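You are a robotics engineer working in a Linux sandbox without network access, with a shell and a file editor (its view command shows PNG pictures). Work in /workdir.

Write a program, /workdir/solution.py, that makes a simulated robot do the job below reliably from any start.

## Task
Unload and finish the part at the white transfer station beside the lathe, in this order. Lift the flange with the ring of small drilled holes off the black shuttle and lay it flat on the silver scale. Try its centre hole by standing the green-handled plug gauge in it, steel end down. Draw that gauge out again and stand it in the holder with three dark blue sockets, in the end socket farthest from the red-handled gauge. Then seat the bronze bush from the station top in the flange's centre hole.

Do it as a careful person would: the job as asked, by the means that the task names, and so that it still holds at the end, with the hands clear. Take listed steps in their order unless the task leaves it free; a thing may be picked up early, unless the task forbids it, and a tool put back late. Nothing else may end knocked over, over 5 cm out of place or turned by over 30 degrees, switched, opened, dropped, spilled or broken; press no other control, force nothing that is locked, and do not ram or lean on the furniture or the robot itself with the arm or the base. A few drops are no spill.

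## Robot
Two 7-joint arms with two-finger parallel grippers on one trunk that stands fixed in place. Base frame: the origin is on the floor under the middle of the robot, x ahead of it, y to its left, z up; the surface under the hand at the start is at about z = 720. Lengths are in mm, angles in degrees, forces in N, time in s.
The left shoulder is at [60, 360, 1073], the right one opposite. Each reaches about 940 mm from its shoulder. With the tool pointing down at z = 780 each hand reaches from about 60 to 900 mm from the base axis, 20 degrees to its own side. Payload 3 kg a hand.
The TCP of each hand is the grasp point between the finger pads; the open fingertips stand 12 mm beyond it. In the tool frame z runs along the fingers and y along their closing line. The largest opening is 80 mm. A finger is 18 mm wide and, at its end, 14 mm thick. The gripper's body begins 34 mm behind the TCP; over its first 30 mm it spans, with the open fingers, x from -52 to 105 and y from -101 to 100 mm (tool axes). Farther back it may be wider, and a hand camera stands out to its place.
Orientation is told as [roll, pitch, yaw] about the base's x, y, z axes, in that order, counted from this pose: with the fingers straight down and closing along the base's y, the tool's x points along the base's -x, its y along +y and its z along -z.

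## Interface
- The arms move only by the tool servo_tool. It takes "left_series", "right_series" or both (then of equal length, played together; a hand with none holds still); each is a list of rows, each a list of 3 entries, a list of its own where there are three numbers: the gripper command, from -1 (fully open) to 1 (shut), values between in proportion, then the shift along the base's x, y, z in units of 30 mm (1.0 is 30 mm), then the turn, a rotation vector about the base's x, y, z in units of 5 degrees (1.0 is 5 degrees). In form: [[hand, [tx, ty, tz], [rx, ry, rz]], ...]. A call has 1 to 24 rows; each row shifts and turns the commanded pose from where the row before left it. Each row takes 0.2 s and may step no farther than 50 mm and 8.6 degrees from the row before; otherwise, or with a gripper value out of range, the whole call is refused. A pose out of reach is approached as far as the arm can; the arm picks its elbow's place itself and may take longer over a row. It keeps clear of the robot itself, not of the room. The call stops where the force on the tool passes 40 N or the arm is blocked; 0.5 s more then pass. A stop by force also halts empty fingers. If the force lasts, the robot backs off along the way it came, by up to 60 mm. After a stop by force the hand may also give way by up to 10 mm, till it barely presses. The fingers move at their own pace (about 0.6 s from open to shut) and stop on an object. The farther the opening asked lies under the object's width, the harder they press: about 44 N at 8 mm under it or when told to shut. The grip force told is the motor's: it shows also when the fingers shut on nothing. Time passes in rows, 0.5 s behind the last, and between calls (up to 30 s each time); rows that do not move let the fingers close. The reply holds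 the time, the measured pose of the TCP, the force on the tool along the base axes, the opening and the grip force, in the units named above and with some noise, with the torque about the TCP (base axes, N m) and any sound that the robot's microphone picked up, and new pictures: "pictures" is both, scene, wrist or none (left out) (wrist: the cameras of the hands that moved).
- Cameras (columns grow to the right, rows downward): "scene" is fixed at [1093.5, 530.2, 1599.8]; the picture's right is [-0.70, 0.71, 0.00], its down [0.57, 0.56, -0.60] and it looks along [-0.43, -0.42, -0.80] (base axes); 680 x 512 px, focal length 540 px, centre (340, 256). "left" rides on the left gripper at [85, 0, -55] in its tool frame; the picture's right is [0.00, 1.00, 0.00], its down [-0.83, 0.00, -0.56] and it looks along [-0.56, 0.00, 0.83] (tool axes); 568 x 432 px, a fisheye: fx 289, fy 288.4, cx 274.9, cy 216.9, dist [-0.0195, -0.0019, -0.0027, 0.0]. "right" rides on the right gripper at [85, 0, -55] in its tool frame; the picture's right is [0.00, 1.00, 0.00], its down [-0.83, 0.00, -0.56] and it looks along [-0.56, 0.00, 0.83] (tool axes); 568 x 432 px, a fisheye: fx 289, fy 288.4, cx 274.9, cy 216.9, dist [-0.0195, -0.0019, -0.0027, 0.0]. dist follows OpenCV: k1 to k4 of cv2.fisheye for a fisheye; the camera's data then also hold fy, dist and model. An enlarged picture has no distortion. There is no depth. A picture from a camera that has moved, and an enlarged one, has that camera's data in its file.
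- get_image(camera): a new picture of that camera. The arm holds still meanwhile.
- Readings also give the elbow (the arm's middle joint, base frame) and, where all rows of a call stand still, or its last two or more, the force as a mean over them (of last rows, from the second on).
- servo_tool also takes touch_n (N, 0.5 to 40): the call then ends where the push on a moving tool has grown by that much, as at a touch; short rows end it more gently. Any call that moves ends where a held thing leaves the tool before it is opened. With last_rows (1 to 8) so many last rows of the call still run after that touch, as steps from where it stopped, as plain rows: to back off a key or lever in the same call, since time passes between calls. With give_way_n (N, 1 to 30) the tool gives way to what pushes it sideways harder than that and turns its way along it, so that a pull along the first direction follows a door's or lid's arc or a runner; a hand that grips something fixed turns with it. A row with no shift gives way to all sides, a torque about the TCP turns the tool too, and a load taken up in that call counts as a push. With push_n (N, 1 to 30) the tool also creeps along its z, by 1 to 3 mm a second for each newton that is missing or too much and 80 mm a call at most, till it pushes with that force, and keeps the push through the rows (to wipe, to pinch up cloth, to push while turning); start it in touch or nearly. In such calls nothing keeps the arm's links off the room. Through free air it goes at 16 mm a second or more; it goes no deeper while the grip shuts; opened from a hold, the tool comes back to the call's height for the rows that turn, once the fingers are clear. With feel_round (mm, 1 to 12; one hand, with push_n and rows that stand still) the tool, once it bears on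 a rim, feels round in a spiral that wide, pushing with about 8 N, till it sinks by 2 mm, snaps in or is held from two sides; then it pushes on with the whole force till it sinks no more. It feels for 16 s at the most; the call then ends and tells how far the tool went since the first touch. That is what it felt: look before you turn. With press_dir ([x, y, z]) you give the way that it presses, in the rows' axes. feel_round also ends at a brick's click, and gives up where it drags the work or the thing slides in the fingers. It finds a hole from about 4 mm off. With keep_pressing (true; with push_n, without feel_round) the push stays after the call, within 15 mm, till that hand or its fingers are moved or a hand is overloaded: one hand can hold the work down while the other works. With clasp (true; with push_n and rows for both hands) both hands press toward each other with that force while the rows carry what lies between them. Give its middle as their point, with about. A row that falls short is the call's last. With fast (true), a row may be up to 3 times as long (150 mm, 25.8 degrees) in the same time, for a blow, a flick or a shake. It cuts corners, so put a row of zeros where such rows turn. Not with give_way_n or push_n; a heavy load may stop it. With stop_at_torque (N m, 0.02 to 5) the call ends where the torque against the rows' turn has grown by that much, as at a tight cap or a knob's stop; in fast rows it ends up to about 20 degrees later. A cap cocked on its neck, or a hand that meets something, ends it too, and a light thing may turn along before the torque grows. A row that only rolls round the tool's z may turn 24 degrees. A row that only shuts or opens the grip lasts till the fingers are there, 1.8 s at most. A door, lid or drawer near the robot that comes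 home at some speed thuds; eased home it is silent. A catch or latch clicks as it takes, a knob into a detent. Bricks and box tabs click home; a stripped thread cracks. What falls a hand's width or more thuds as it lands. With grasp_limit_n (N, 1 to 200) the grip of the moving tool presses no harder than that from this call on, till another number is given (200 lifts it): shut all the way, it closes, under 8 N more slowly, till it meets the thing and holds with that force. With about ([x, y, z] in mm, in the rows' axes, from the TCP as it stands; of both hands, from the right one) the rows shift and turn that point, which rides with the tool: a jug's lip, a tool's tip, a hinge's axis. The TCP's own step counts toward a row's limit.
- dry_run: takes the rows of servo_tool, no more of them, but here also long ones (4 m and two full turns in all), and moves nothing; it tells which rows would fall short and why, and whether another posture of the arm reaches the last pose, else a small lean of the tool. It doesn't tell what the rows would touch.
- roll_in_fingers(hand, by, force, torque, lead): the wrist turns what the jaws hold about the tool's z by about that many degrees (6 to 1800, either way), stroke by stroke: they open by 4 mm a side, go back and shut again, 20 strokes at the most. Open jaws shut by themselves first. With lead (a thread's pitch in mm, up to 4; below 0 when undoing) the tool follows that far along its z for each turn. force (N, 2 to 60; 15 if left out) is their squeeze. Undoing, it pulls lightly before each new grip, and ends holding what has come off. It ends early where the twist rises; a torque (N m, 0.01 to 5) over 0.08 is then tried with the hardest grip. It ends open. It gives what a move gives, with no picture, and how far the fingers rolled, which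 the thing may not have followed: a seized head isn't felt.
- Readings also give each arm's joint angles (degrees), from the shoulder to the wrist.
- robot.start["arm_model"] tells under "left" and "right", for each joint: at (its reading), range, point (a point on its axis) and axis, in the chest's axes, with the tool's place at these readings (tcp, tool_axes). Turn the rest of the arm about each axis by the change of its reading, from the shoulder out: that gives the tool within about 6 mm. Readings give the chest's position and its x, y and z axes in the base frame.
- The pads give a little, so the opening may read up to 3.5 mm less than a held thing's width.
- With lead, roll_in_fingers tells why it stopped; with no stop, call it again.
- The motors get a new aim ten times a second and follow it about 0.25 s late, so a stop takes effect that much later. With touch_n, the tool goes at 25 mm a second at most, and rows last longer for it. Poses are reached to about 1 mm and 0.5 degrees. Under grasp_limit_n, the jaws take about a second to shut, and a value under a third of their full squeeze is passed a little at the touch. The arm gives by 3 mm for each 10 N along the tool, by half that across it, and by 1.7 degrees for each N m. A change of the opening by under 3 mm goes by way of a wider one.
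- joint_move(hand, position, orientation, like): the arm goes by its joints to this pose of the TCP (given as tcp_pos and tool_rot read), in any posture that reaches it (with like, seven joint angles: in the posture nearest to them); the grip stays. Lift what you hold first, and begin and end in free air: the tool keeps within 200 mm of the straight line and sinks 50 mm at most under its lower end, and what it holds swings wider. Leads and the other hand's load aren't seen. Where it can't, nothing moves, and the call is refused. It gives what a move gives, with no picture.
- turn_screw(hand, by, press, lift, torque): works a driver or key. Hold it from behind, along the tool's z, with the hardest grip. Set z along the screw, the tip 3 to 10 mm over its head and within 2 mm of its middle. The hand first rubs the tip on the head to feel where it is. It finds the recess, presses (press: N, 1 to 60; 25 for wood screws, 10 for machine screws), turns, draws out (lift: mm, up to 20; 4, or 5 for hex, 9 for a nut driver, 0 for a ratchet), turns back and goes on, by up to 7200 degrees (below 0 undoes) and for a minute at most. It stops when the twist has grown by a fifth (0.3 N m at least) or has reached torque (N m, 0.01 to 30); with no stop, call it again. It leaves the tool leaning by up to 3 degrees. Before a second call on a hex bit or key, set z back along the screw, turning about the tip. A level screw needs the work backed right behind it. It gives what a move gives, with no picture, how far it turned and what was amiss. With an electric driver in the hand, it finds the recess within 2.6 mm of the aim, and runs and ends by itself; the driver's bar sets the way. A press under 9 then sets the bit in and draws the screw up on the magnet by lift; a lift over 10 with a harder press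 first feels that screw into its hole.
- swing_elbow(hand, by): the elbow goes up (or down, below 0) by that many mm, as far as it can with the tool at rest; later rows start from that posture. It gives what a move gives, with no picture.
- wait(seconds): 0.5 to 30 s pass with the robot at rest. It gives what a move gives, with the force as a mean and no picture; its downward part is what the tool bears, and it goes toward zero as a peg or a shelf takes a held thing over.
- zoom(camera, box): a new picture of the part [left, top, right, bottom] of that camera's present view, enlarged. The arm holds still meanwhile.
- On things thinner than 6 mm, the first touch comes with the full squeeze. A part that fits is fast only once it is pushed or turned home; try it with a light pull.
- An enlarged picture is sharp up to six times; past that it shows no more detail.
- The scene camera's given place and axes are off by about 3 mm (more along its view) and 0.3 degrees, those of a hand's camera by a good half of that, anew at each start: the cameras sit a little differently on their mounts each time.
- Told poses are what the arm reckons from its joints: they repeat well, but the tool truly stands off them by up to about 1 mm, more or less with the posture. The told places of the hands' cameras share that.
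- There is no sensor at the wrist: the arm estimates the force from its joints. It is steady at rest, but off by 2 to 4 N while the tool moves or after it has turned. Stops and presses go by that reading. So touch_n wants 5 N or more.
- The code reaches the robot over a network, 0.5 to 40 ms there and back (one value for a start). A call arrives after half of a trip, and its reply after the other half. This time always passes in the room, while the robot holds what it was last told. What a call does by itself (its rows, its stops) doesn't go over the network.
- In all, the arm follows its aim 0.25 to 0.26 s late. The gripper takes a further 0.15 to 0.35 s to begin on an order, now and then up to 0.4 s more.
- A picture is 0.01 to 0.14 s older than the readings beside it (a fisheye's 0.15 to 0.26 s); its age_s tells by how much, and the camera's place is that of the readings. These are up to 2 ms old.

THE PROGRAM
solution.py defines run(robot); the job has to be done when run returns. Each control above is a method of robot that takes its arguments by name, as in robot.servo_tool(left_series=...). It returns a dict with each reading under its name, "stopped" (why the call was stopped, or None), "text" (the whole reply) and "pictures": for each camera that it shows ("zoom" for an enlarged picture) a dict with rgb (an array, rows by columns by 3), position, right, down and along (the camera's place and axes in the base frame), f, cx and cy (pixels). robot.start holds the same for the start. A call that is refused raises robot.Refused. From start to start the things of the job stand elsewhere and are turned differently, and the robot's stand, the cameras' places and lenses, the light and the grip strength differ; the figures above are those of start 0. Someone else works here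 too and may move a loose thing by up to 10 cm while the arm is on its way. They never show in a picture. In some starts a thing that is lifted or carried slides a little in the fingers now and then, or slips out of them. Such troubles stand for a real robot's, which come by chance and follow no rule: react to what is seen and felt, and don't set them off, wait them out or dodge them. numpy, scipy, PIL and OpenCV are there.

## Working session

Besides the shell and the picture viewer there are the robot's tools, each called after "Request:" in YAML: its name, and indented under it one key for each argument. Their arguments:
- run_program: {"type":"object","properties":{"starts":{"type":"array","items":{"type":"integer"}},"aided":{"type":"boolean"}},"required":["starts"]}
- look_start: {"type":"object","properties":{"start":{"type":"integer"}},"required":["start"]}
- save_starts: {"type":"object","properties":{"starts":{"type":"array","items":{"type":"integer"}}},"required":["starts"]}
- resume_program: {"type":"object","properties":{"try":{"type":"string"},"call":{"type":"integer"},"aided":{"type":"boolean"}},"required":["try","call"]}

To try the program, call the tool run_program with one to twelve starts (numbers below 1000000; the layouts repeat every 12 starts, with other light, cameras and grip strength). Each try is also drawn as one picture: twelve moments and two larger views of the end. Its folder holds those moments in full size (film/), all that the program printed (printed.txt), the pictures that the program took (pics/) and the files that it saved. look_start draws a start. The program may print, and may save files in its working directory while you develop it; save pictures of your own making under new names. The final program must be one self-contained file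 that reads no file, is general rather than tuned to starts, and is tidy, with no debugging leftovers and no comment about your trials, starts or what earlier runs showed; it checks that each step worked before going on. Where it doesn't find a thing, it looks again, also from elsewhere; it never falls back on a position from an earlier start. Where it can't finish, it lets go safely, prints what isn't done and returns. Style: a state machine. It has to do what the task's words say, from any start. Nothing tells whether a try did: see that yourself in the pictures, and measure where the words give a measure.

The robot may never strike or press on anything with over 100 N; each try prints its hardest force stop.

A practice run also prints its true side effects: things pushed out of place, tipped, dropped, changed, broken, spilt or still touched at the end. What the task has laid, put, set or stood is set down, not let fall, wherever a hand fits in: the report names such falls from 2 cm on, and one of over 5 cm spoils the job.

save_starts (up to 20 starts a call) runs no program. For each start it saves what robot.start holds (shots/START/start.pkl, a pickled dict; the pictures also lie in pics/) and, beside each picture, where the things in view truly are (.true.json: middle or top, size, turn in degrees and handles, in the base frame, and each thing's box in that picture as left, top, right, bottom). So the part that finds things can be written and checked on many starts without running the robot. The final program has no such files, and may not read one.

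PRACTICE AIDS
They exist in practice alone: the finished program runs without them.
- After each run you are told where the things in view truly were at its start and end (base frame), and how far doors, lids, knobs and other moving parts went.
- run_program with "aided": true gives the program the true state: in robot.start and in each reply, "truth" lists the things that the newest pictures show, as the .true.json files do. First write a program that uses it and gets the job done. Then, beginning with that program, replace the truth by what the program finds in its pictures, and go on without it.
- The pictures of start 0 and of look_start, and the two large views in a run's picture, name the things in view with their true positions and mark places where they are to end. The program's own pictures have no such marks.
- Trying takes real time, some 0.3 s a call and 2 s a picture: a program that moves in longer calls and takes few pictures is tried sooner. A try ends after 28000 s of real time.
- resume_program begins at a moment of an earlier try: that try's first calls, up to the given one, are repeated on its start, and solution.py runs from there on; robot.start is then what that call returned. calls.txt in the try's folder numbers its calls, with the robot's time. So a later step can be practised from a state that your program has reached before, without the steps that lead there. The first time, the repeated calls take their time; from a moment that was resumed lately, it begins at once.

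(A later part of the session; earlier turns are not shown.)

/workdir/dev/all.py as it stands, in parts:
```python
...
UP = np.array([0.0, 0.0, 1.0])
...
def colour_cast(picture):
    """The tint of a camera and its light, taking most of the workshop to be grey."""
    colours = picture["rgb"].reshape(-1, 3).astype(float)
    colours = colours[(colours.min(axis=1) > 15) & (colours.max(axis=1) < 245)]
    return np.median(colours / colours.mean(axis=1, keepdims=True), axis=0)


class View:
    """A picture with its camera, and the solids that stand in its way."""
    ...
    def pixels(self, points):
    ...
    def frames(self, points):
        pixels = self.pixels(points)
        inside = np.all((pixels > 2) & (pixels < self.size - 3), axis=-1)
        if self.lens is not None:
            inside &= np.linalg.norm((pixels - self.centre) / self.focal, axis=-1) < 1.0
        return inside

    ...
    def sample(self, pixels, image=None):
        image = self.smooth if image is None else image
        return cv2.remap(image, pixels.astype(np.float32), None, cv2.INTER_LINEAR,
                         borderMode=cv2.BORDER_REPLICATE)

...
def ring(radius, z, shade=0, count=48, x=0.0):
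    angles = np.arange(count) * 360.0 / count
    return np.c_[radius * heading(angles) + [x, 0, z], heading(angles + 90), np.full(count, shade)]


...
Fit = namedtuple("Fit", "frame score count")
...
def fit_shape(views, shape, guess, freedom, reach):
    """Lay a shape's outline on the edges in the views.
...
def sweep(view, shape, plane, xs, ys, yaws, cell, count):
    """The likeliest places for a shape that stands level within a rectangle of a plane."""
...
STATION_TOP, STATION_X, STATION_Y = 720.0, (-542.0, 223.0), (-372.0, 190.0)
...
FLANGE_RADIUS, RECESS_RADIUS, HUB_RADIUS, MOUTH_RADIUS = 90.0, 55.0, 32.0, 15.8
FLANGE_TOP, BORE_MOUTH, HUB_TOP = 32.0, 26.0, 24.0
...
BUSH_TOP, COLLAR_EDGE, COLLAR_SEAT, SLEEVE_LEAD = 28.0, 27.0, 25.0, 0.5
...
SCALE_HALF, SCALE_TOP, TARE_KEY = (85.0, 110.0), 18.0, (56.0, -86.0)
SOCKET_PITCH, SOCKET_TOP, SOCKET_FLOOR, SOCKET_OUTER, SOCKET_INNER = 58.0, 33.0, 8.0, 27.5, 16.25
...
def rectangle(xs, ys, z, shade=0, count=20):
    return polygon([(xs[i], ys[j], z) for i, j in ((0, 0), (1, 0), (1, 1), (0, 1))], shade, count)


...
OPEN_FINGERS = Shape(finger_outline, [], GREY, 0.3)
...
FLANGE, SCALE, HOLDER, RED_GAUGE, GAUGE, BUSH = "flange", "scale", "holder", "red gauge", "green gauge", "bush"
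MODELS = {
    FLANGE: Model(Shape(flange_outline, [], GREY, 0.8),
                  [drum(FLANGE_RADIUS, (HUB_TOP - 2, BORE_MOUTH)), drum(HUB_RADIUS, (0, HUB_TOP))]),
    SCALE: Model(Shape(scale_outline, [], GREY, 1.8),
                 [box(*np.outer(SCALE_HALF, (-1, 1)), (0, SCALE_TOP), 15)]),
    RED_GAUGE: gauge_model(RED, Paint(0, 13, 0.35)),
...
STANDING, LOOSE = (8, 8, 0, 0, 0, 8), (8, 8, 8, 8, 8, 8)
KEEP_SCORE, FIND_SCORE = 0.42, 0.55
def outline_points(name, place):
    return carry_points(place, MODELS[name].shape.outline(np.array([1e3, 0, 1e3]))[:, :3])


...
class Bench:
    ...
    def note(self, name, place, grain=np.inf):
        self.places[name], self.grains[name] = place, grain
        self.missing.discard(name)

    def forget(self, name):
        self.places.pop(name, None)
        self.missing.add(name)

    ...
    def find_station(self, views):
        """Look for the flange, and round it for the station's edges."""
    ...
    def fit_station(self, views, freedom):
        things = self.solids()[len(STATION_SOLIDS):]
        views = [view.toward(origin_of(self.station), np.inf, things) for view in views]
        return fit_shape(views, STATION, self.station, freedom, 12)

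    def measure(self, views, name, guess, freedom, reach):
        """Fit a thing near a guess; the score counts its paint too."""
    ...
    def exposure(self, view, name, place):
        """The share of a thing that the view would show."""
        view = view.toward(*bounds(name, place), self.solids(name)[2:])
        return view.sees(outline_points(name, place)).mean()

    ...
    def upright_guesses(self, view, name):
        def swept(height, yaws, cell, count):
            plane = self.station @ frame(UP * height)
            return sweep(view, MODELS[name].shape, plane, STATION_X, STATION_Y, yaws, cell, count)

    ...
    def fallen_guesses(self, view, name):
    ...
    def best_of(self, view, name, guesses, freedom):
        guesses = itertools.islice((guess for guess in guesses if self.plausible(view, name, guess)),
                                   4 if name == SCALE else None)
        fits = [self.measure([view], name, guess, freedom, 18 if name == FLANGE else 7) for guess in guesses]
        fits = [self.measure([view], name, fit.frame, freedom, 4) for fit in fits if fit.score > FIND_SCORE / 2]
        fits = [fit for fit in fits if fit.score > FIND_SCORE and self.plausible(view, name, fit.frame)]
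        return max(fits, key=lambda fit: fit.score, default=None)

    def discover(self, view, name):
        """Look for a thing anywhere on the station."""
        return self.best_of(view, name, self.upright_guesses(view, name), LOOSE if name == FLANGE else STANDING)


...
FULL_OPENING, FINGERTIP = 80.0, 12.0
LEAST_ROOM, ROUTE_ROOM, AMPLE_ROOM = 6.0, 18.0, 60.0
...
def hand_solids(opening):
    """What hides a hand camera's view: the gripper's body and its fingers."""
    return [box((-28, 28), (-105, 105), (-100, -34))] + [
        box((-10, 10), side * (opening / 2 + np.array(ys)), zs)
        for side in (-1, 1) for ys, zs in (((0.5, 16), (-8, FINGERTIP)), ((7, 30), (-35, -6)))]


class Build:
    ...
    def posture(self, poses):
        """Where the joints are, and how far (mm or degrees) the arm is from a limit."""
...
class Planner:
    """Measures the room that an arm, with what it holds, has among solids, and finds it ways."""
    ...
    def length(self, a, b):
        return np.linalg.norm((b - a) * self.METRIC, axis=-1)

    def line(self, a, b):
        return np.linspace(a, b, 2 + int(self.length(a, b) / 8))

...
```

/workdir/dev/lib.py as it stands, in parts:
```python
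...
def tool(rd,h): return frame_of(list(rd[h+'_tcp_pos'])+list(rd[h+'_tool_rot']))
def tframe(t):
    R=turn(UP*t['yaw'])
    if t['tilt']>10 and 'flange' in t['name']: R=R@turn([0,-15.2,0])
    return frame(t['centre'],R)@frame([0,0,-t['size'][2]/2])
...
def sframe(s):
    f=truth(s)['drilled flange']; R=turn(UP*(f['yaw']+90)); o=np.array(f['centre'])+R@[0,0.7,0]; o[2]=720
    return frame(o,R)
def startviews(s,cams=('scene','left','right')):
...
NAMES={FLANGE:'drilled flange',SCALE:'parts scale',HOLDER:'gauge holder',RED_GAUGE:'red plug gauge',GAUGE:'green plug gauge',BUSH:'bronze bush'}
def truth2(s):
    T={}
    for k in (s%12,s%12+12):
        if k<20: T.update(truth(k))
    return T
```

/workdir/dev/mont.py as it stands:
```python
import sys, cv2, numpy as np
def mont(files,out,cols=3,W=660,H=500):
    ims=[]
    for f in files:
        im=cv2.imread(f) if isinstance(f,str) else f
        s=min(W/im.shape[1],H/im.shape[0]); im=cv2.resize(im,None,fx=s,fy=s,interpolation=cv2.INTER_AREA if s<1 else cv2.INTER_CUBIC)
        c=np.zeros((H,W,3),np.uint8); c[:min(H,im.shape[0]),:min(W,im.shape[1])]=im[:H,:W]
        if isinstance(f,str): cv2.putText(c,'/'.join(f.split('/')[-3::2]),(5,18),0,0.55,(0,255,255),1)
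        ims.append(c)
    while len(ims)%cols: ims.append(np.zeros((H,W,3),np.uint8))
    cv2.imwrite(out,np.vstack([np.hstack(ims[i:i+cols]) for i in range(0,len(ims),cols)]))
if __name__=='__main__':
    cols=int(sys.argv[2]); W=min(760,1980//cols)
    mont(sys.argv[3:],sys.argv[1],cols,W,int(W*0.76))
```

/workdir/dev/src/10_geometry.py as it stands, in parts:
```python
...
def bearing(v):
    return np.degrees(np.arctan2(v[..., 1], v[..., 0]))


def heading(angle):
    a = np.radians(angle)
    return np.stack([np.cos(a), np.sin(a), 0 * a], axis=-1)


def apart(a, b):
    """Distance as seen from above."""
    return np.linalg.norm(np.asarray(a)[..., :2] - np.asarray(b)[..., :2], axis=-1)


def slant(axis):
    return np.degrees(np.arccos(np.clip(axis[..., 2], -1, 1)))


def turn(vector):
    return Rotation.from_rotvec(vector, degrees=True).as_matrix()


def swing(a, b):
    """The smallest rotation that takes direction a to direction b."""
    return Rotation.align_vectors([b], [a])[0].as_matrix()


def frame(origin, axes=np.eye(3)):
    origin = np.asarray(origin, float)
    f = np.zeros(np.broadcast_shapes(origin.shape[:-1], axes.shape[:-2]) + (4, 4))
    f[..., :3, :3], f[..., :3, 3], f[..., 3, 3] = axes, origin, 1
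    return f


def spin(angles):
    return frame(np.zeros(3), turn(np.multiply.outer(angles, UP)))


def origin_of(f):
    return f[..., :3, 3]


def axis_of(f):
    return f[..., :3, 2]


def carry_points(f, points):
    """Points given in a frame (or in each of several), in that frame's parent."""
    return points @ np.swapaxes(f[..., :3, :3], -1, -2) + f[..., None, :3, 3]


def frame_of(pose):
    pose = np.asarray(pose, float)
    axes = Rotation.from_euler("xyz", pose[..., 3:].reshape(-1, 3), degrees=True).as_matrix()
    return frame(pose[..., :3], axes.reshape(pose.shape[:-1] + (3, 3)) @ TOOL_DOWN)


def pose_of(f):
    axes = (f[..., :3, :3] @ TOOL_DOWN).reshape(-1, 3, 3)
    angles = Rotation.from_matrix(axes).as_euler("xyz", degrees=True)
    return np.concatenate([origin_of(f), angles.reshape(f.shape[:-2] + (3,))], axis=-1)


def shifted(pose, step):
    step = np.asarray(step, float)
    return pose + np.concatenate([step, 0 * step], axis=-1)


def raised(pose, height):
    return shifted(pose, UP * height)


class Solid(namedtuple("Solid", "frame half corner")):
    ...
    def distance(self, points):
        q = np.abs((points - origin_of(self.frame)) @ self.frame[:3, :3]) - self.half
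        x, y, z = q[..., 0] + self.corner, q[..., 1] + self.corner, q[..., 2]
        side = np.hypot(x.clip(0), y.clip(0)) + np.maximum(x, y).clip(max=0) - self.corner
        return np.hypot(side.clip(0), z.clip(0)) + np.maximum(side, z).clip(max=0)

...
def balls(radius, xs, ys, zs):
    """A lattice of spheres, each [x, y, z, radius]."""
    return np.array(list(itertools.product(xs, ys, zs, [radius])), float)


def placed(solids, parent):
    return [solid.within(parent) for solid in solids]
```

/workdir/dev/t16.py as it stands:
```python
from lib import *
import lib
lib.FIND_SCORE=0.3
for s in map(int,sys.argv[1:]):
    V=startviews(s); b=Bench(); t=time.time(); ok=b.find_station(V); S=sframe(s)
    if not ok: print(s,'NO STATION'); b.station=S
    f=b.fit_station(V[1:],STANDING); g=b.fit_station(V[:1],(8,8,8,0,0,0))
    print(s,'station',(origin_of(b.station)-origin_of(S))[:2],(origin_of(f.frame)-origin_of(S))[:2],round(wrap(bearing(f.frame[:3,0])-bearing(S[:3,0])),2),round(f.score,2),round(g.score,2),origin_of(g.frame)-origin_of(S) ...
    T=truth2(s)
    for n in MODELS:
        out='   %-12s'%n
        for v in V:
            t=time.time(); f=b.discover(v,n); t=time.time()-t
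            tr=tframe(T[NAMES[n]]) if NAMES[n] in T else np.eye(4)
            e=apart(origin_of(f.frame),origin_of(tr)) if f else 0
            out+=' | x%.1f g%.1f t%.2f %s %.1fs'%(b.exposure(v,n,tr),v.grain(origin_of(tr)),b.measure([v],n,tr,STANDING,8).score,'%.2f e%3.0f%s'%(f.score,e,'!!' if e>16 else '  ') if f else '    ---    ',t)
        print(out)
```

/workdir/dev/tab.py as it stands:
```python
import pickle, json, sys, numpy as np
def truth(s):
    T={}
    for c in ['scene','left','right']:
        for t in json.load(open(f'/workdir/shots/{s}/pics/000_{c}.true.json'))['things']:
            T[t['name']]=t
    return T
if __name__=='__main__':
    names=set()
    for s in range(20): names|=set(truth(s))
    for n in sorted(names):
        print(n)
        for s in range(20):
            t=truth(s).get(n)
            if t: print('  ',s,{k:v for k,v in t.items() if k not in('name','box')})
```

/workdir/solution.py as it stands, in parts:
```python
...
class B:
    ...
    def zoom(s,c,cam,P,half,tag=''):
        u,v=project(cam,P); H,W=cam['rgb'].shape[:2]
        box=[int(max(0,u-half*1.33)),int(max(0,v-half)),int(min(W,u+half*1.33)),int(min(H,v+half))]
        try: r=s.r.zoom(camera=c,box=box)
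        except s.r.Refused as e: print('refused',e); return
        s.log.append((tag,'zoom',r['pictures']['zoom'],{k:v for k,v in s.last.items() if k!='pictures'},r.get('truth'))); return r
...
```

```bash
cd /workdir/dev; cat > t17.py <<'E'
from lib import *
ims=[];A=[]
for s in range(20):
    F=tframe(truth2(s)['parts scale'])
    for v in startviews(s):
        f=fit_shape([v],MODELS[SCALE].shape,F,STANDING,8)
        X,Y=np.meshgrid(np.arange(-100,100,.5),np.arange(125,-125,-.5)); P=np.stack([X,Y,X*0+18],-1)@f.frame[:3,:3].T+origin_of(f.frame)
        im=v.sample(v.pixels(P),v.rgb)[:,:,::-1]; A.append(im/np.median(im)); ims.append((im/np.median(im)*130).clip(0,255).astype(np.uint8))
m=(np.median(A,0)*150).clip(0,255).astype(np.uint8); m=cv2.resize(m,None,fx=2,fy=2)
for x in range(-100,100,10):
    for y in range(-120,121,10): cv2.drawMarker(m,((x+100)*4,(125-y)*4),(0,0,255) if x%50==0 or y%50==0 else (0,255,255),0,3)
mont(ims[:40],'b.png',8,150,190); b=cv2.imread('b.png'); cv2.imwrite('a.png',np.hstack([m[:950],b[:,:1180]]))
print(np.array([cv2.cvtColor(np.median(a[385:425,150:250].reshape(-1,3),0)[None,None].astype(np.float32),cv2.COLOR_BGR2HSV)[0,0] for a in A]).T)
E
python3 t17.py
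```

```text
[[148.51 152.35 157.15 106.78 118.23 109.38 191.25 163.98 133.5  160.97 214.46 212.25 125.92 162.23  58.54 159.27 160.31 141.39 151.54 132.6   82.12 136.31 128.3  100.66  96.21 130.73  60.02 162.47
  174.62 126.03 179.73  71.81 131.74 145.58 109.25 121.37 199.03 133.93 159.73  98.52 131.03 121.1  147.48 172.85 128.33 146.73 106.93 220.66 138.35 197.63  68.33 167.85  96.17 118.69 207.68 117.43
  193.94 141.23 148.45 219.64]
 [  0.09   0.09   0.05   0.06   0.06   0.05   0.05   0.04   0.05   0.08   0.16   0.04   0.04   0.05   0.06   0.07   0.02   0.06   0.08   0.05   0.03   0.06   0.01   0.07   0.02   0.07   0.05   0.06
    0.04   0.04   0.03   0.06   0.05   0.07   0.03   0.04   0.08   0.09   0.04   0.07   0.06   0.06   0.05   0.07   0.06   0.08   0.05   0.06   0.07   0.09   0.05   0.08   0.04   0.06   0.09   0.04
    0.06   0.08   0.05   0.12]
 [  1.11   0.83   1.05   1.     0.96   1.07   1.11   0.93   1.08   1.11   1.51   0.85   0.98   1.02   1.09   1.01   0.97   1.09   1.23   1.03   1.08   1.1    1.23   1.11   1.03   0.81   1.07   0.9
    1.23   1.19   1.02   1.08   1.1    1.02   1.08   1.26   1.05   0.81   1.05   1.06   0.88   1.08   0.77   1.11   1.21   0.81   1.11   0.85   1.12   1.02   1.05   0.95   1.11   1.1    1.03   0.97
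    1.46   1.31   0.96   0.58]]
```

View /workdir/dev/a.png

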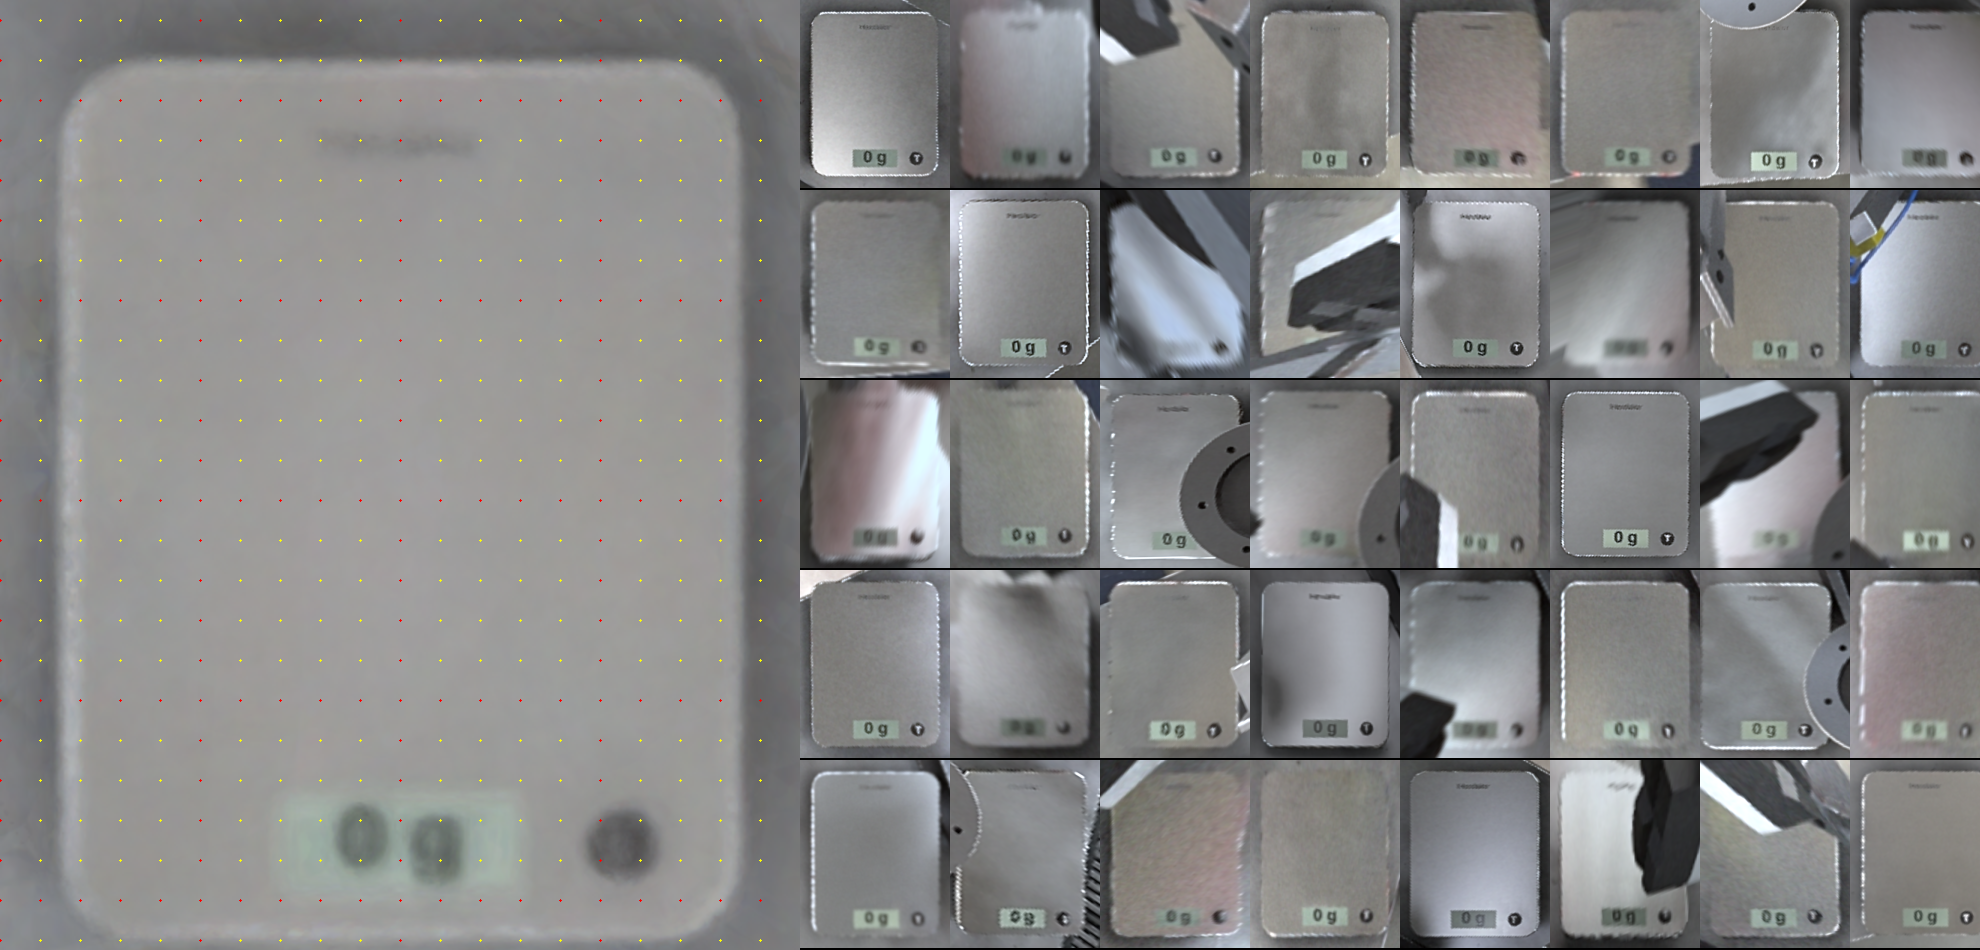

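```bash
cd /workdir/dev; cat > rep.py <<'E'
import glob
def rep(n,*pairs):
    p=glob.glob(f'/workdir/dev/src/{n}_*.py')[0]; s=open(p).read()
    for a,b in zip(pairs[::2],pairs[1::2]):
        assert s.count(a)==1,(s.count(a),a)
        s=s.replace(a,b)
    open(p,'w').write(s)
E
python3 - <<'E'
from rep import rep
rep(20,'''    weights = peaks[best] * np.clip(middle[best] / 5.0, 0, 1)
    return Match(view, outline[:, :3], normals, pixels + misses[:, None] * normals, misses, weights)
''','''    found = pixels + misses[:, None] * normals
    ends = view.sample(found[:, None] + np.array([[-2.0], [2.0]]) * tangents[:, None]) @ shape.channels
    askew = np.linalg.norm(ends[:, 1] - ends[:, 0], axis=-1) / 2 / middle[best].clip(1e-3)
    weights = peaks[best] * np.clip(middle[best] / 5.0, 0, 1) * np.clip(2.2 - 2 * askew, 0, 1)
    return Match(view, outline[:, :3], normals, found, misses, weights)
''')
rep(30,'''    outline = rectangle(*np.outer(SCALE_HALF, (-1, 1)), SCALE_TOP, count=24)
    return outline[np.any(np.abs(outline[:, :2]) < np.subtract(SCALE_HALF, 14.0), axis=1)]
''','''    sides = rectangle(*np.outer(SCALE_HALF, (-1, 1)), SCALE_TOP, count=24)
    return np.vstack([sides[np.any(np.abs(sides[:, :2]) < np.subtract(SCALE_HALF, 14.0), axis=1)],
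                      rectangle((-30, 30), (-97, -73), SCALE_TOP, count=6), ring(9, SCALE_TOP, -1, 28, *TARE_KEY)])
''','''    box((108, 195), (-335, -230), (0, 222)),        # valve block and its slanted cylinder
''','''    box((128, 170), (-335, -278), (0, 95)),         # valve block on its post, and slanted cylinder
    box((106, 195), (-335, -230), (95, 222)),
''','''    box((132, 185), (-150, -72), (0, 125)),
''','''    box((135, 185), (-150, -72), (50, 125)),
    box((135, 185), (-112, -72), (0, 50)),
''','Shape(scale_outline, [], GREY, 1.8)','Shape(scale_outline, [], np.c_[GREY, GREEN[:, 0]], 1.8)')
rep(20,"count=48, x=0.0):","count=48, x=0.0, y=0.0):","[x, 0, z]","[x, y, z]")
rep(40,'''            return swept(SHUTTLE_PIN, [0], 6.0, 2) + swept(SCALE_TOP, [0], 6.0, 2)
''','''            return leaning(swept(SHUTTLE_PIN, [0], 6.0, 2) + swept(SCALE_TOP, [0], 6.0, 2))
''',"np.arange(0, 180, 4), 3.5, 30","np.arange(0, 360, 4), 3.5, 30","np.arange(0, 180, 6), 3.0, 3","np.arange(0, 180, 6), 3.0, 5",
'''

class Bench:''','''

def leaning(places):
    """Each level place of the flange, and the same with its rim dipped to four sides."""
    return [place @ frame(UP * FLANGE_TOP, turn(lean)) @ frame(-UP * FLANGE_TOP)
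            for place in places for lean in [np.zeros(3), *(13 * heading(np.arange(0, 360, 90)))]]


class Bench:''',"for guess in sweep(view, shape, level, (0, 1150), (-1100, 1100), [0], 6.0, 5):","for guess in leaning(sweep(view, shape, level, (0, 1150), (-1100, 1100), [0], 6.0, 5)):","if flange.score < KEEP_SCORE","if flange.score < FIND_SCORE","np.inf, things","2000, things","share / 0.65","share / 0.8")
E
sed -i 's/FIND_SCORE=0.3/FIND_SCORE=0.4/' t16.py
cat >> t16.py <<'E'
        if NAMES[n] in T: b.note(n,tframe(T[NAMES[n]]))
E
(python3 t16.py 0 1 2 3 4 5 6 7 8 9 > o1.txt &  python3 t16.py 10 11 12 13 14 15 16 17 18 19 > o2.txt; wait); cat o1.txt o2.txt | grep -i station; cat o1.txt o2.txt | grep -E 'scale|!!'; cat o1.txt o2.txt | grep flange
```

```text
0 station [-0.08 -1.87] [-0.39 -1.87] -0.1 0.81 0.91 [1.12 3.44 1.22] 0.4s
1 station [0.85 0.58] [1.07 0.32] -0.24 0.67 0.76 [ 0.09 -0.13 -0.56] 0.5s
2 station [ 0.53 -3.07] [ 0.12 -3.09] -0.14 0.57 0.81 [12.79  1.12  9.76] 0.5s
3 station [-9.11  2.18] [-4.02 -1.86] 0.32 0.71 0.92 [-4.49  5.26  8.11] 0.5s
4 station [0.4  0.36] [-0.38 -0.26] 0.09 0.51 0.86 [ 2.45 -3.84 -2.27] 0.9s
5 station [ 0.15 -1.03] [ 0.72 -1.7 ] 0.08 0.76 0.84 [ 0.12 -2.4   3.54] 0.5s
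6 station [ 0.58 -0.41] [ 0.72 -0.49] -0.1 0.8 0.72 [ 3.47  0.38 -1.88] 0.2s
7 station [-2.19 -1.37] [-1.72 -1.13] -0.02 0.66 0.82 [-1.65 -1.68  0.44] 0.3s
8 station [0.5  0.88] [0.37 0.9 ] 0.06 0.73 0.77 [1.46 2.58 5.33] 0.3s
9 station [0.52 0.54] [0.56 0.58] 0.27 0.75 0.83 [ 7.81 -5.6   5.42] 0.2s
10 station [0.49 2.61] [-0.71 -0.94] 0.04 0.74 0.64 [-1.01 -3.86 -0.64] 0.4s
11 station [ 5.78 -0.56] [-1.42 -1.13] -0.15 0.87 0.73 [ 5.61  2.03 -0.04] 1.4s
12 station [-2.51  0.98] [-2.39  0.43] -0.02 0.63 0.65 [-2.07  0.73  6.3 ] 0.3s
13 station [ 5.95 -0.63] [-0.25 -1.05] -0.09 0.71 0.85 [ 3.17  2.35 -4.37] 0.2s
14 station [-1.05  1.22] [-0.66  1.51] -0.19 0.61 0.86 [-0.89 -0.73  3.99] 0.5s
15 station [-0.83 -2.21] [-0.85 -1.67] 0.19 0.78 0.91 [-1.53 -1.89  8.58] 0.3s
16 station [-7.36  0.83] [-0.28  1.08] 0.2 0.83 0.84 [-4.83  6.55  3.9 ] 0.5s
17 station [0.01 0.54] [0.52 0.29] 0.11 0.84 0.8 [-1.86 -5.24  1.8 ] 0.4s
18 station [-0.48  0.76] [-0.56  0.59] -0.0 0.6 0.82 [2.01 5.66 3.26] 0.4s
19 station [-2.37 -2.54] [-2.17 -2.54] -0.03 0.75 0.76 [-3.01 -2.1   0.27] 0.5s
   scale        | x1.0 g1.8 t1.00 1.00 e  5   0.5s | x1.0 g2.4 t0.78 0.79 e  2   0.6s | x0.8 g2.2 t0.79 0.78 e  2   0.6s
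   scale        | x1.0 g1.8 t0.76 0.82 e  4   0.5s | x0.9 g2.4 t0.87 0.86 e  4   0.4s | x1.0 g2.0 t0.80 0.80 e  2   0.4s
   scale        | x0.9 g1.4 t0.91 0.91 e  9   0.5s | x1.0 g2.4 t0.98 0.98 e  2   0.4s | x1.0 g2.0 t0.91 0.90 e  3   0.5s
   flange       | x1.0 g2.1 t0.87 0.86 e  6   0.4s | x0.1 g2.4 t0.46 0.45 e198!! 0.6s | x1.0 g2.4 t0.87     ---     0.3s
   scale        | x1.0 g2.2 t0.89 0.94 e  7   0.5s | x0.6 g3.3 t0.63 0.63 e  7   0.4s | x0.3 g2.2 t0.99     ---     0.4s
   scale        | x1.0 g2.1 t0.91 0.91 e  5   0.4s | x0.8 g2.0 t0.90 0.90 e  7   0.4s | x0.9 g1.7 t0.81 0.72 e  2   0.5s
   scale        | x0.8 g1.8 t0.95 0.95 e  1   0.4s | x1.0 g2.5 t0.83 0.83 e  3   0.4s | x1.0 g2.1 t0.80 0.79 e  2   0.6s
   scale        | x0.6 g1.9 t0.56 0.48 e 58!! 0.5s | x0.7 g2.1 t0.80 0.42 e  7   0.4s | x0.8 g2.1 t0.68 0.88 e  5   0.5s
   scale        | x1.0 g2.1 t0.98 0.98 e  1   0.4s | x0.5 g2.2 t0.70     ---     0.3s | x0.9 g2.1 t0.76 0.76 e  5   0.6s
   flange       | x1.0 g2.1 t0.85 0.82 e  3   0.6s | x0.7 g1.8 t0.76 0.80 e  3   0.4s | x0.3 g2.1 t0.84 0.44 e 42!! 0.5s
   scale        | x1.0 g1.9 t0.97 0.97 e  5   0.4s | x1.0 g2.3 t0.77 0.77 e  2   0.4s | x0.9 g1.7 t0.77 0.83 e  5   0.5s
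   scale        | x1.0 g1.8 t0.91 0.91 e  6   0.4s | x0.9 g1.9 t0.85 0.82 e  2   0.4s | x1.0 g1.8 t0.79 0.79 e  1   0.5s
   scale        | x0.9 g1.9 t0.63 0.84 e 12   0.5s | x1.0 g2.1 t0.84 0.84 e  2   0.5s | x1.0 g1.6 t0.93 0.93 e  2   0.4s
   red gauge    | x0.0 g3.1 t0.00 0.49 e339!! 0.1s | x0.0 g4.4 t0.00     ---     0.0s | x0.0 g4.4 t0.00     ---     0.0s
   holder       | x0.1 g3.1 t0.00 0.74 e331!! 0.4s | x0.0 g4.4 t0.00     ---     0.4s | x0.0 g4.4 t0.00     ---     0.3s
   scale        | x0.9 g2.6 t0.87 0.87 e  6   0.4s | x0.9 g2.1 t0.84 0.84 e  3   0.4s | x1.0 g1.9 t0.74 0.73 e  2   0.5s
   scale        | x1.0 g1.9 t0.95 0.95 e  7   0.4s | x0.8 g2.2 t0.87 0.87 e  4   0.6s | x0.8 g2.1 t0.74 0.75 e  4   0.6s
   scale        | x1.0 g2.1 t0.90 0.90 e  4   0.5s | x1.0 g2.3 t0.92 0.92 e  2   0.5s | x1.0 g1.6 t0.89 0.79 e  2   0.5s
   flange       | x1.0 g1.8 t0.90 0.89 e  0   0.3s | x0.7 g1.6 t0.67 0.69 e  2   0.5s | x0.6 g2.0 t0.71 0.43 e 25!! 0.4s
   scale        | x0.9 g1.8 t0.86 0.87 e  1   0.5s | x1.0 g2.1 t0.96 0.96 e  4   0.4s | x1.0 g1.8 t0.91 0.91 e  2   0.5s
   scale        | x1.0 g1.8 t0.94 0.94 e  4   0.6s | x0.6 g2.3 t0.83 0.82 e  3   0.4s | x0.3 g2.1 t0.54     ---     0.4s
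   scale        | x1.0 g1.9 t0.88 0.80 e  8   0.5s | x0.8 g2.1 t0.95 0.95 e  3   0.4s | x0.9 g1.6 t0.79 0.79 e  3   0.4s
   scale        | x0.8 g2.4 t0.92 0.89 e  3   0.4s | x1.0 g2.4 t0.78 0.83 e  5   0.5s | x0.8 g2.1 t0.71     ---     0.5s
   scale        | x0.4 g1.6 t1.00 0.55 e371!! 0.4s | x0.6 g2.3 t0.81 0.81 e  3   0.4s | x0.7 g2.2 t0.83 0.83 e  6   0.5s
   scale        | x1.0 g2.3 t0.98 0.98 e  4   0.4s | x0.8 g2.4 t0.62     ---     0.5s | x0.4 g2.5 t0.88     ---     0.5s
   flange       | x1.0 g1.6 t0.79 0.89 e  6   0.4s | x1.0 g2.0 t0.83 0.83 e  4   0.7s | x1.0 g2.3 t0.80 0.77 e  2   0.4s
   flange       | x0.9 g1.5 t0.91 0.91 e  1   0.4s | x1.0 g2.1 t0.77 0.80 e  2   0.8s | x0.5 g2.2 t0.86 0.49 e  4   0.3s
   flange       | x1.0 g1.2 t0.78 0.93 e  6   0.5s | x0.7 g1.9 t0.84 0.87 e  3   1.0s | x0.3 g2.1 t0.81     ---     0.2s
   flange       | x1.0 g2.1 t0.87 0.86 e  6   0.4s | x0.1 g2.4 t0.46 0.45 e198!! 0.6s | x1.0 g2.4 t0.87     ---     0.3s
   flange       | x1.0 g2.1 t0.89 0.89 e  8   0.6s | x0.5 g1.7 t0.72     ---     0.5s | x0.8 g2.0 t0.70     ---     0.3s
   flange       | x1.0 g1.9 t0.87 0.86 e  1   0.3s | x0.2 g1.9 t0.67     ---     0.7s | x0.5 g2.1 t0.80     ---     0.2s
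   flange       | x1.0 g1.6 t0.81 0.84 e  4   0.6s | x1.0 g1.6 t0.82 0.86 e  1   0.5s | x1.0 g2.2 t0.86     ---     0.1s
   flange       | x1.0 g2.2 t0.89 0.89 e  3   0.7s | x1.0 g1.6 t0.83 0.83 e  3   0.7s | x1.0 g2.1 t0.80 0.76 e  5   0.2s
   flange       | x1.0 g2.1 t0.85 0.82 e  3   0.6s | x0.7 g1.8 t0.76 0.80 e  3   0.4s | x0.3 g2.1 t0.84 0.44 e 42!! 0.5s
   flange       | x1.0 g1.7 t0.88 0.87 e  7   0.3s | x1.0 g1.6 t0.80 0.84 e  3   0.5s | x1.0 g2.1 t0.85 0.81 e  1   0.4s
   flange       | x1.0 g1.6 t0.83 0.83 e  8   0.5s | x0.9 g1.9 t0.80 0.80 e  5   0.8s | x1.0 g1.9 t0.79 0.61 e  2   0.6s
   flange       | x1.0 g2.3 t0.85 0.86 e 14   0.6s | x0.9 g1.7 t0.89 0.90 e  4   0.7s | x0.7 g2.1 t0.74 0.74 e  1   0.3s
   flange       | x1.0 g2.1 t0.80 0.68 e  8   0.4s | x1.0 g1.7 t0.75 0.77 e  5   0.8s | x1.0 g2.3 t0.84     ---     0.1s
   flange       | x1.0 g1.9 t0.90 0.90 e  5   0.3s | x0.9 g1.8 t0.80 0.82 e  1   1.0s | x0.5 g1.9 t0.81     ---     0.4s
   flange       | x1.0 g1.8 t0.90 0.89 e  0   0.3s | x0.7 g1.6 t0.67 0.69 e  2   0.5s | x0.6 g2.0 t0.71 0.43 e 25!! 0.4s
   flange       | x1.0 g1.7 t0.77 0.88 e  2   0.4s | x1.0 g1.8 t0.83 0.85 e  4   0.5s | x1.0 g2.3 t0.82     ---     0.1s
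   flange       | x1.0 g1.7 t0.70 0.72 e  5   0.4s | x0.3 g1.7 t0.78     ---     0.4s | x0.6 g1.9 t0.78     ---     0.4s
   flange       | x1.0 g2.5 t0.90 0.90 e  7   0.2s | x0.2 g1.9 t0.77     ---     0.6s | x0.4 g2.1 t0.75     ---     0.7s
   flange       | x1.0 g1.7 t0.92 0.89 e  7   0.6s | x1.0 g1.8 t0.79 0.83 e  5   0.5s | x1.0 g2.2 t0.85     ---     0.1s
   flange       | x1.0 g2.3 t0.94 0.89 e  5   0.7s | x1.0 g1.8 t0.75 0.77 e  3   0.7s | x1.0 g2.4 t0.79 0.79 e  3   0.3s
```

```bash
cd /workdir/dev; python3 - <<'E'
from rep import rep
rep(40,"KEEP_SCORE, FIND_SCORE = 0.42, 0.55","KEEP_SCORE, FIND_SCORE, SURE_SCORE = 0.42, 0.58, 0.72",
'''        return self.best_of(view, name, self.upright_guesses(view, name), LOOSE if name == FLANGE else STANDING)
''','''        fits = [self.best_of(view, name, self.upright_guesses(view, name), LOOSE if name == FLANGE else STANDING)]
        if name in (GAUGE, BUSH) and fits[0].score < SURE_SCORE:
            fits.append(self.best_of(view, name, self.fallen_guesses(view, name), LOOSE))
        return best_fit(fits)

    def track(self, views, name, place, freedom=None, reach=8):
        """Fit a thing where it should be; a hexagonal handle is tried at several turns."""
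        if freedom is None:
            freedom = LOOSE if name == FLANGE or slant(axis_of(place)) > 5 else STANDING
        turns = (0, 20, -20) if name == GAUGE else (0,)
        fit = best_fit(self.measure(views, name, place @ spin(angle), freedom, reach) for angle in turns)
        return best_fit([fit, self.measure(views, name, fit.frame, freedom, 2),
                         self.measure(views, name, place, freedom, 2)])

    def review(self, view, names):
        """Bring the things' places up to date with a view."""
        for name in names:
            fit = NO_FIT
            if name in self.places and self.exposure(view, name, self.places[name]) > 0.6:
                fit = self.track([view], name, self.places[name])
            elif name not in self.missing:
                continue
            if fit.score < SURE_SCORE:
                found = self.discover(view, name)
                fit = found if found.score > fit.score + 0.15 else fit
            grain = view.grain(origin_of(fit.frame))
            if fit.score > (FIND_SCORE if name in self.missing else KEEP_SCORE):
                if (name in self.missing or grain < self.grains[name]
                        or apart(origin_of(fit.frame), origin_of(self.places[name])) > 3 + 4 * grain):
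                    self.note(name, fit.frame, grain)
            elif grain < 1.5:
                self.missing.add(name)
''','''        return max(fits, key=lambda fit: fit.score, default=None)
''','''        return best_fit(fits)
''')
rep(20,'''Fit = namedtuple("Fit", "frame score count")
''','''Fit = namedtuple("Fit", "frame score")
NO_FIT = Fit(np.eye(4), 0.0)


def best_fit(fits):
    return max(fits, key=lambda fit: fit.score, default=NO_FIT)
''',"Fit(guess, 0.0, 0)","Fit(guess, 0.0)","float(np.mean(weights * (np.abs(misses) < slack))), len(misses))","float(np.mean(weights * (np.abs(misses) < slack))))")
E
cat > src/60_robot.py <<'E'
# ---------------------------------------------------------------- arms and cameras

class Setback(Exception):
    """Something did not go as it should; the job may try again."""


class Dropped(Setback):
    """The thing is no longer in the fingers."""


class Arm(Build):
    """Moves one arm and keeps its latest readings."""

    def __init__(self, robot, name):
        start = robot.start
        shoulder = np.array(start["arm_model"][name]["point"][1]) @ np.array(start["chest axes"])
        super().__init__(start["chest position"] + shoulder, 1 if name == "left" else -1)
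        self.robot, self.name = robot, name
        self.opening = FULL_OPENING
        self.read(start)
        self.aim = self.pose

    def read(self, reply):
        self.tool = frame_of([*reply[f"{self.name}_tcp_pos"], *reply[f"{self.name}_tool_rot"]])
        self.pose = self.poses(self.tool)
        self.width = reply[f"{self.name}_width"]

    def play(self, poses, **options):
        """Pass through the poses, one in each row.  Tell why the arm stopped early, if it did."""
        for first in range(0, len(poses), 24):
            part = np.array([self.aim, *poses[first:first + 24]])
            axes = Rotation.from_euler("xyz", part[:, 3:], degrees=True)
            turns = (axes[1:] * axes[:-1].inv()).as_rotvec(degrees=True)
            rows = [[1 - 2 * self.opening / FULL_OPENING, (step / 30).tolist(), (twist / 5).tolist()]
                    for step, twist in zip(np.diff(part[:, :3], axis=0), turns)]
            reply = self.robot.servo_tool(**{f"{self.name}_series": rows}, **options)
            self.read(reply)
            self.aim = self.pose if reply["stopped"] or "push_n" in options else part[-1]
            if reply["stopped"]:
                return reply["stopped"]
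        return None

    def slide(self, goal, pace=8.0, **options):
        """Go straight to a pose, by that many mm in each row, and come to rest."""
        change = np.abs(goal - self.aim)
        rows = int(max(np.linalg.norm(change[:3]) / pace, change[3:].sum() / 3)) + 1
        return self.play([*np.linspace(self.aim, goal, rows + 1)[1:], goal], **options)

    def settle(self, goal):
        """Go to a pose nearby, and take out what error the arm leaves."""
        for _ in range(5):
            stop = self.slide(goal)
            error = np.abs(self.pose - goal)
            if stop or (error[:3].max() < 0.35 and error[3:5].max() < 0.25):
                return stop
            self.aim = goal + 0.8 * (self.pose - goal)
        self.aim = goal
        return None

    def feel(self, goal, force=10.0):
        """Creep toward a pose until something is touched; return how far short of it that is."""
        self.slide(goal, pace=2.5, touch_n=force)
        return np.linalg.norm(self.pose[:3] - goal[:3])

    def press(self, force, **options):
        return self.play([self.aim] * 6, push_n=force, press_dir=[0, 0, -1], **options)

    def set_fingers(self, opening):
        self.opening = opening
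        self.play([self.aim] * 3)


class Camera:
    """Takes views, corrected for the camera's tint and for how it sits on its mount."""

    def __init__(self, robot, name, arm=None):
        self.robot, self.name, self.arm = robot, name, arm
        self.first = robot.start["pictures"][name]
        self.cast = colour_cast(self.first)
        self.offset = np.zeros(3)
        if arm:
            view = self.view(self.first)
            guesses = [arm.tool @ frame([0.83 * k, y, -0.56 * k]) for k in (-3, 0, 3) for y in (-1.5, 1.5)]
            self.correct(arm.tool, best_fit(fit_shape([view], OPEN_FINGERS, guess, (3, 3, 3, 0, 0, 0), 4)
                                            for guess in guesses))

    def mount_axes(self):
        return self.arm.tool[:3, :3] if self.arm else np.eye(3)

    def correct(self, known, fit):
        """Shift the camera so that a thing of known place is seen there."""
        if fit.score > FIND_SCORE:
            self.offset += (origin_of(known) - origin_of(fit.frame)) @ self.mount_axes()

    def view(self, picture, blockers=()):
        return View(picture, picture["position"] + self.mount_axes() @ self.offset, self.cast, blockers)

    def take(self, blockers):
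        return self.view(self.robot.get_image(camera=self.name)["pictures"][self.name], blockers)

    def enlarge(self, view, points):
        """An enlarged view of those of the points that the view has in its frame."""
        pixels = view.pixels(points[view.frames(points)])
        if not len(pixels):
            return view
        corners = np.clip([pixels.min(axis=0) - 20, pixels.max(axis=0) + 20], 0, view.size)
        reply = self.robot.zoom(camera=self.name, box=[int(k) for k in corners.ravel()])
        return self.view(reply["pictures"]["zoom"], view.blockers)


E
cat > src/70_handling.py <<'E'
# ---------------------------------------------------------------- how things are held and put

# A hold is the tool's frame in the thing's frame, with a cost.  Makeshift holds only serve to
# stand a thing on the station top.  The load is the thing as spheres.
Hold = namedtuple("Hold", "tool cost")
Handling = namedtuple("Handling", "holds makeshifts opening widths load")
Choice = namedtuple("Choice", "pose rest cost")
Plan = namedtuple("Plan", "arm hold pose spot cost")


def pitched_holds(height, costs):
    return [Hold(frame_of([0, 0, height, 0, pitch, 0]), cost) for pitch, cost in costs.items()]


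HANDLING = {
    # One finger goes into the centre hole and the other over the rim.
    FLANGE: Handling([Hold(frame_of([0, side * 51.5, 20, 0, 0, 0]), 0) for side in (-1, 1)], [],
                     FULL_OPENING, (73.0, 79.0),
                     np.vstack([np.c_[ring(radius, z, count=count)[:, :3], np.full(count, size)]
                                for radius, z, count, size in ((83, 29, 24, 8), (55, 34, 8, 14), (22, 11, 8, 11))])),
    GAUGE: Handling(pitched_holds(92, {20: 0, 10: 3, 28: 3, 0: 8, 36: 10}),
                    pitched_holds(85, {-25: 10, -50: 15, 75: 25}), 50.0, (12.0, 20.0),
                    np.vstack([balls(16, [0], [0], [14, 26]), balls(10, [0], [0], [48, 64])])),
    BUSH: Handling(pitched_holds(31, {10: 0, 0: 1, 20: 3, 28: 8, -12: 8, 35: 15}),
                   pitched_holds(26, {-24: 10, -42: 15, 60: 15}), 56.0, (26.0, 38.0),
                   balls(18, [0], [0], [16])),
}
HOVER = 45.0
SPINS = spin(np.arange(0.0, 360.0, 10.0))


def tightness(room):
    return np.where(room < LEAST_ROOM, np.inf, (30.0 - room).clip(0) ** 2 / 20)


def load_of(name, hold):
    load = HANDLING[name].load
    return np.c_[carry_points(np.linalg.inv(hold), load[:, :3]), load[:, 3]]


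def best_turn(planner, rests, costs, hold, yaw):
    """Of a round thing's possible rests, and the turns of a hold about it, choose the best."""
    tools = (rests[:, None] @ SPINS @ hold).reshape(-1, 4, 4)
    poses = planner.build.poses(tools)
    costs = (np.repeat(costs, len(SPINS)) + 0.02 * np.abs(poses[:, 5] - yaw)
             + 25 * np.abs(tools[:, 2, 1]) + np.where(slant(-axis_of(tools)) > 78, np.inf, 0))
    room = planner.build.posture(poses).slack
    live = np.argsort(costs + tightness(room))[:400]
    for height in (0.0, HOVER / 2, HOVER + 5):
        room[live] = np.minimum(room[live], planner.room(raised(poses[live], height)))
    roofed = np.min([planner.room(raised(poses[live], height)) for height in (90, 130)], axis=0) < 0
    totals = costs[live] + tightness(room[live]) + 6 * roofed
    best = live[totals.argmin()]
    return Choice(poses[best], rests[best // len(SPINS)], totals.min())


def scale_margin(points):
    """How far a hub at these points of the scale's frame is from the edge and from the tare key."""
    edge_gap = np.min(SCALE_HALF - np.abs(points[..., :2]), axis=-1)
    return np.minimum(edge_gap, apart(points, TARE_KEY) - 25) - HUB_RADIUS


def scale_rests(scale):
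    points = balls(0, np.arange(-60, 61, 6), np.arange(-84, 85, 6), [SCALE_TOP])[:, :3]
    points = points[scale_margin(points) > -10]
    return scale @ frame(points), 2 * apart(points, np.zeros(2)) - 3 * scale_margin(points).clip(max=0)


def far_socket(holder, red_gauge):
    sockets = holder @ frame([[x, 0, SOCKET_FLOOR] for x in (-SOCKET_PITCH, SOCKET_PITCH)])
    return sockets[apart(origin_of(sockets), origin_of(red_gauge)).argmax()]


E
cat > src/80_job.py <<'E'
# ---------------------------------------------------------------- the job

# A step takes a thing to a support, where it sinks by that depth.
Step = namedtuple("Step", "thing support depth words")
STEPS = (
    Step(FLANGE, SCALE, 0.0, "lay the flange on the scale"),
    Step(GAUGE, FLANGE, BORE_MOUTH, "stand the green gauge in the flange's centre hole"),
    Step(GAUGE, HOLDER, SOCKET_TOP - SOCKET_FLOOR, "stand the green gauge in the holder"),
    Step(BUSH, FLANGE, COLLAR_SEAT, "seat the bush in the flange"),
)
SETBACKS_ALLOWED = 10
LOOKOUT_HEIGHT = STATION_TOP + 255.0


class Cell:
    """The robot at the station: it looks, and moves its arms clear of what it has seen."""

    def __init__(self, robot):
        self.robot = robot
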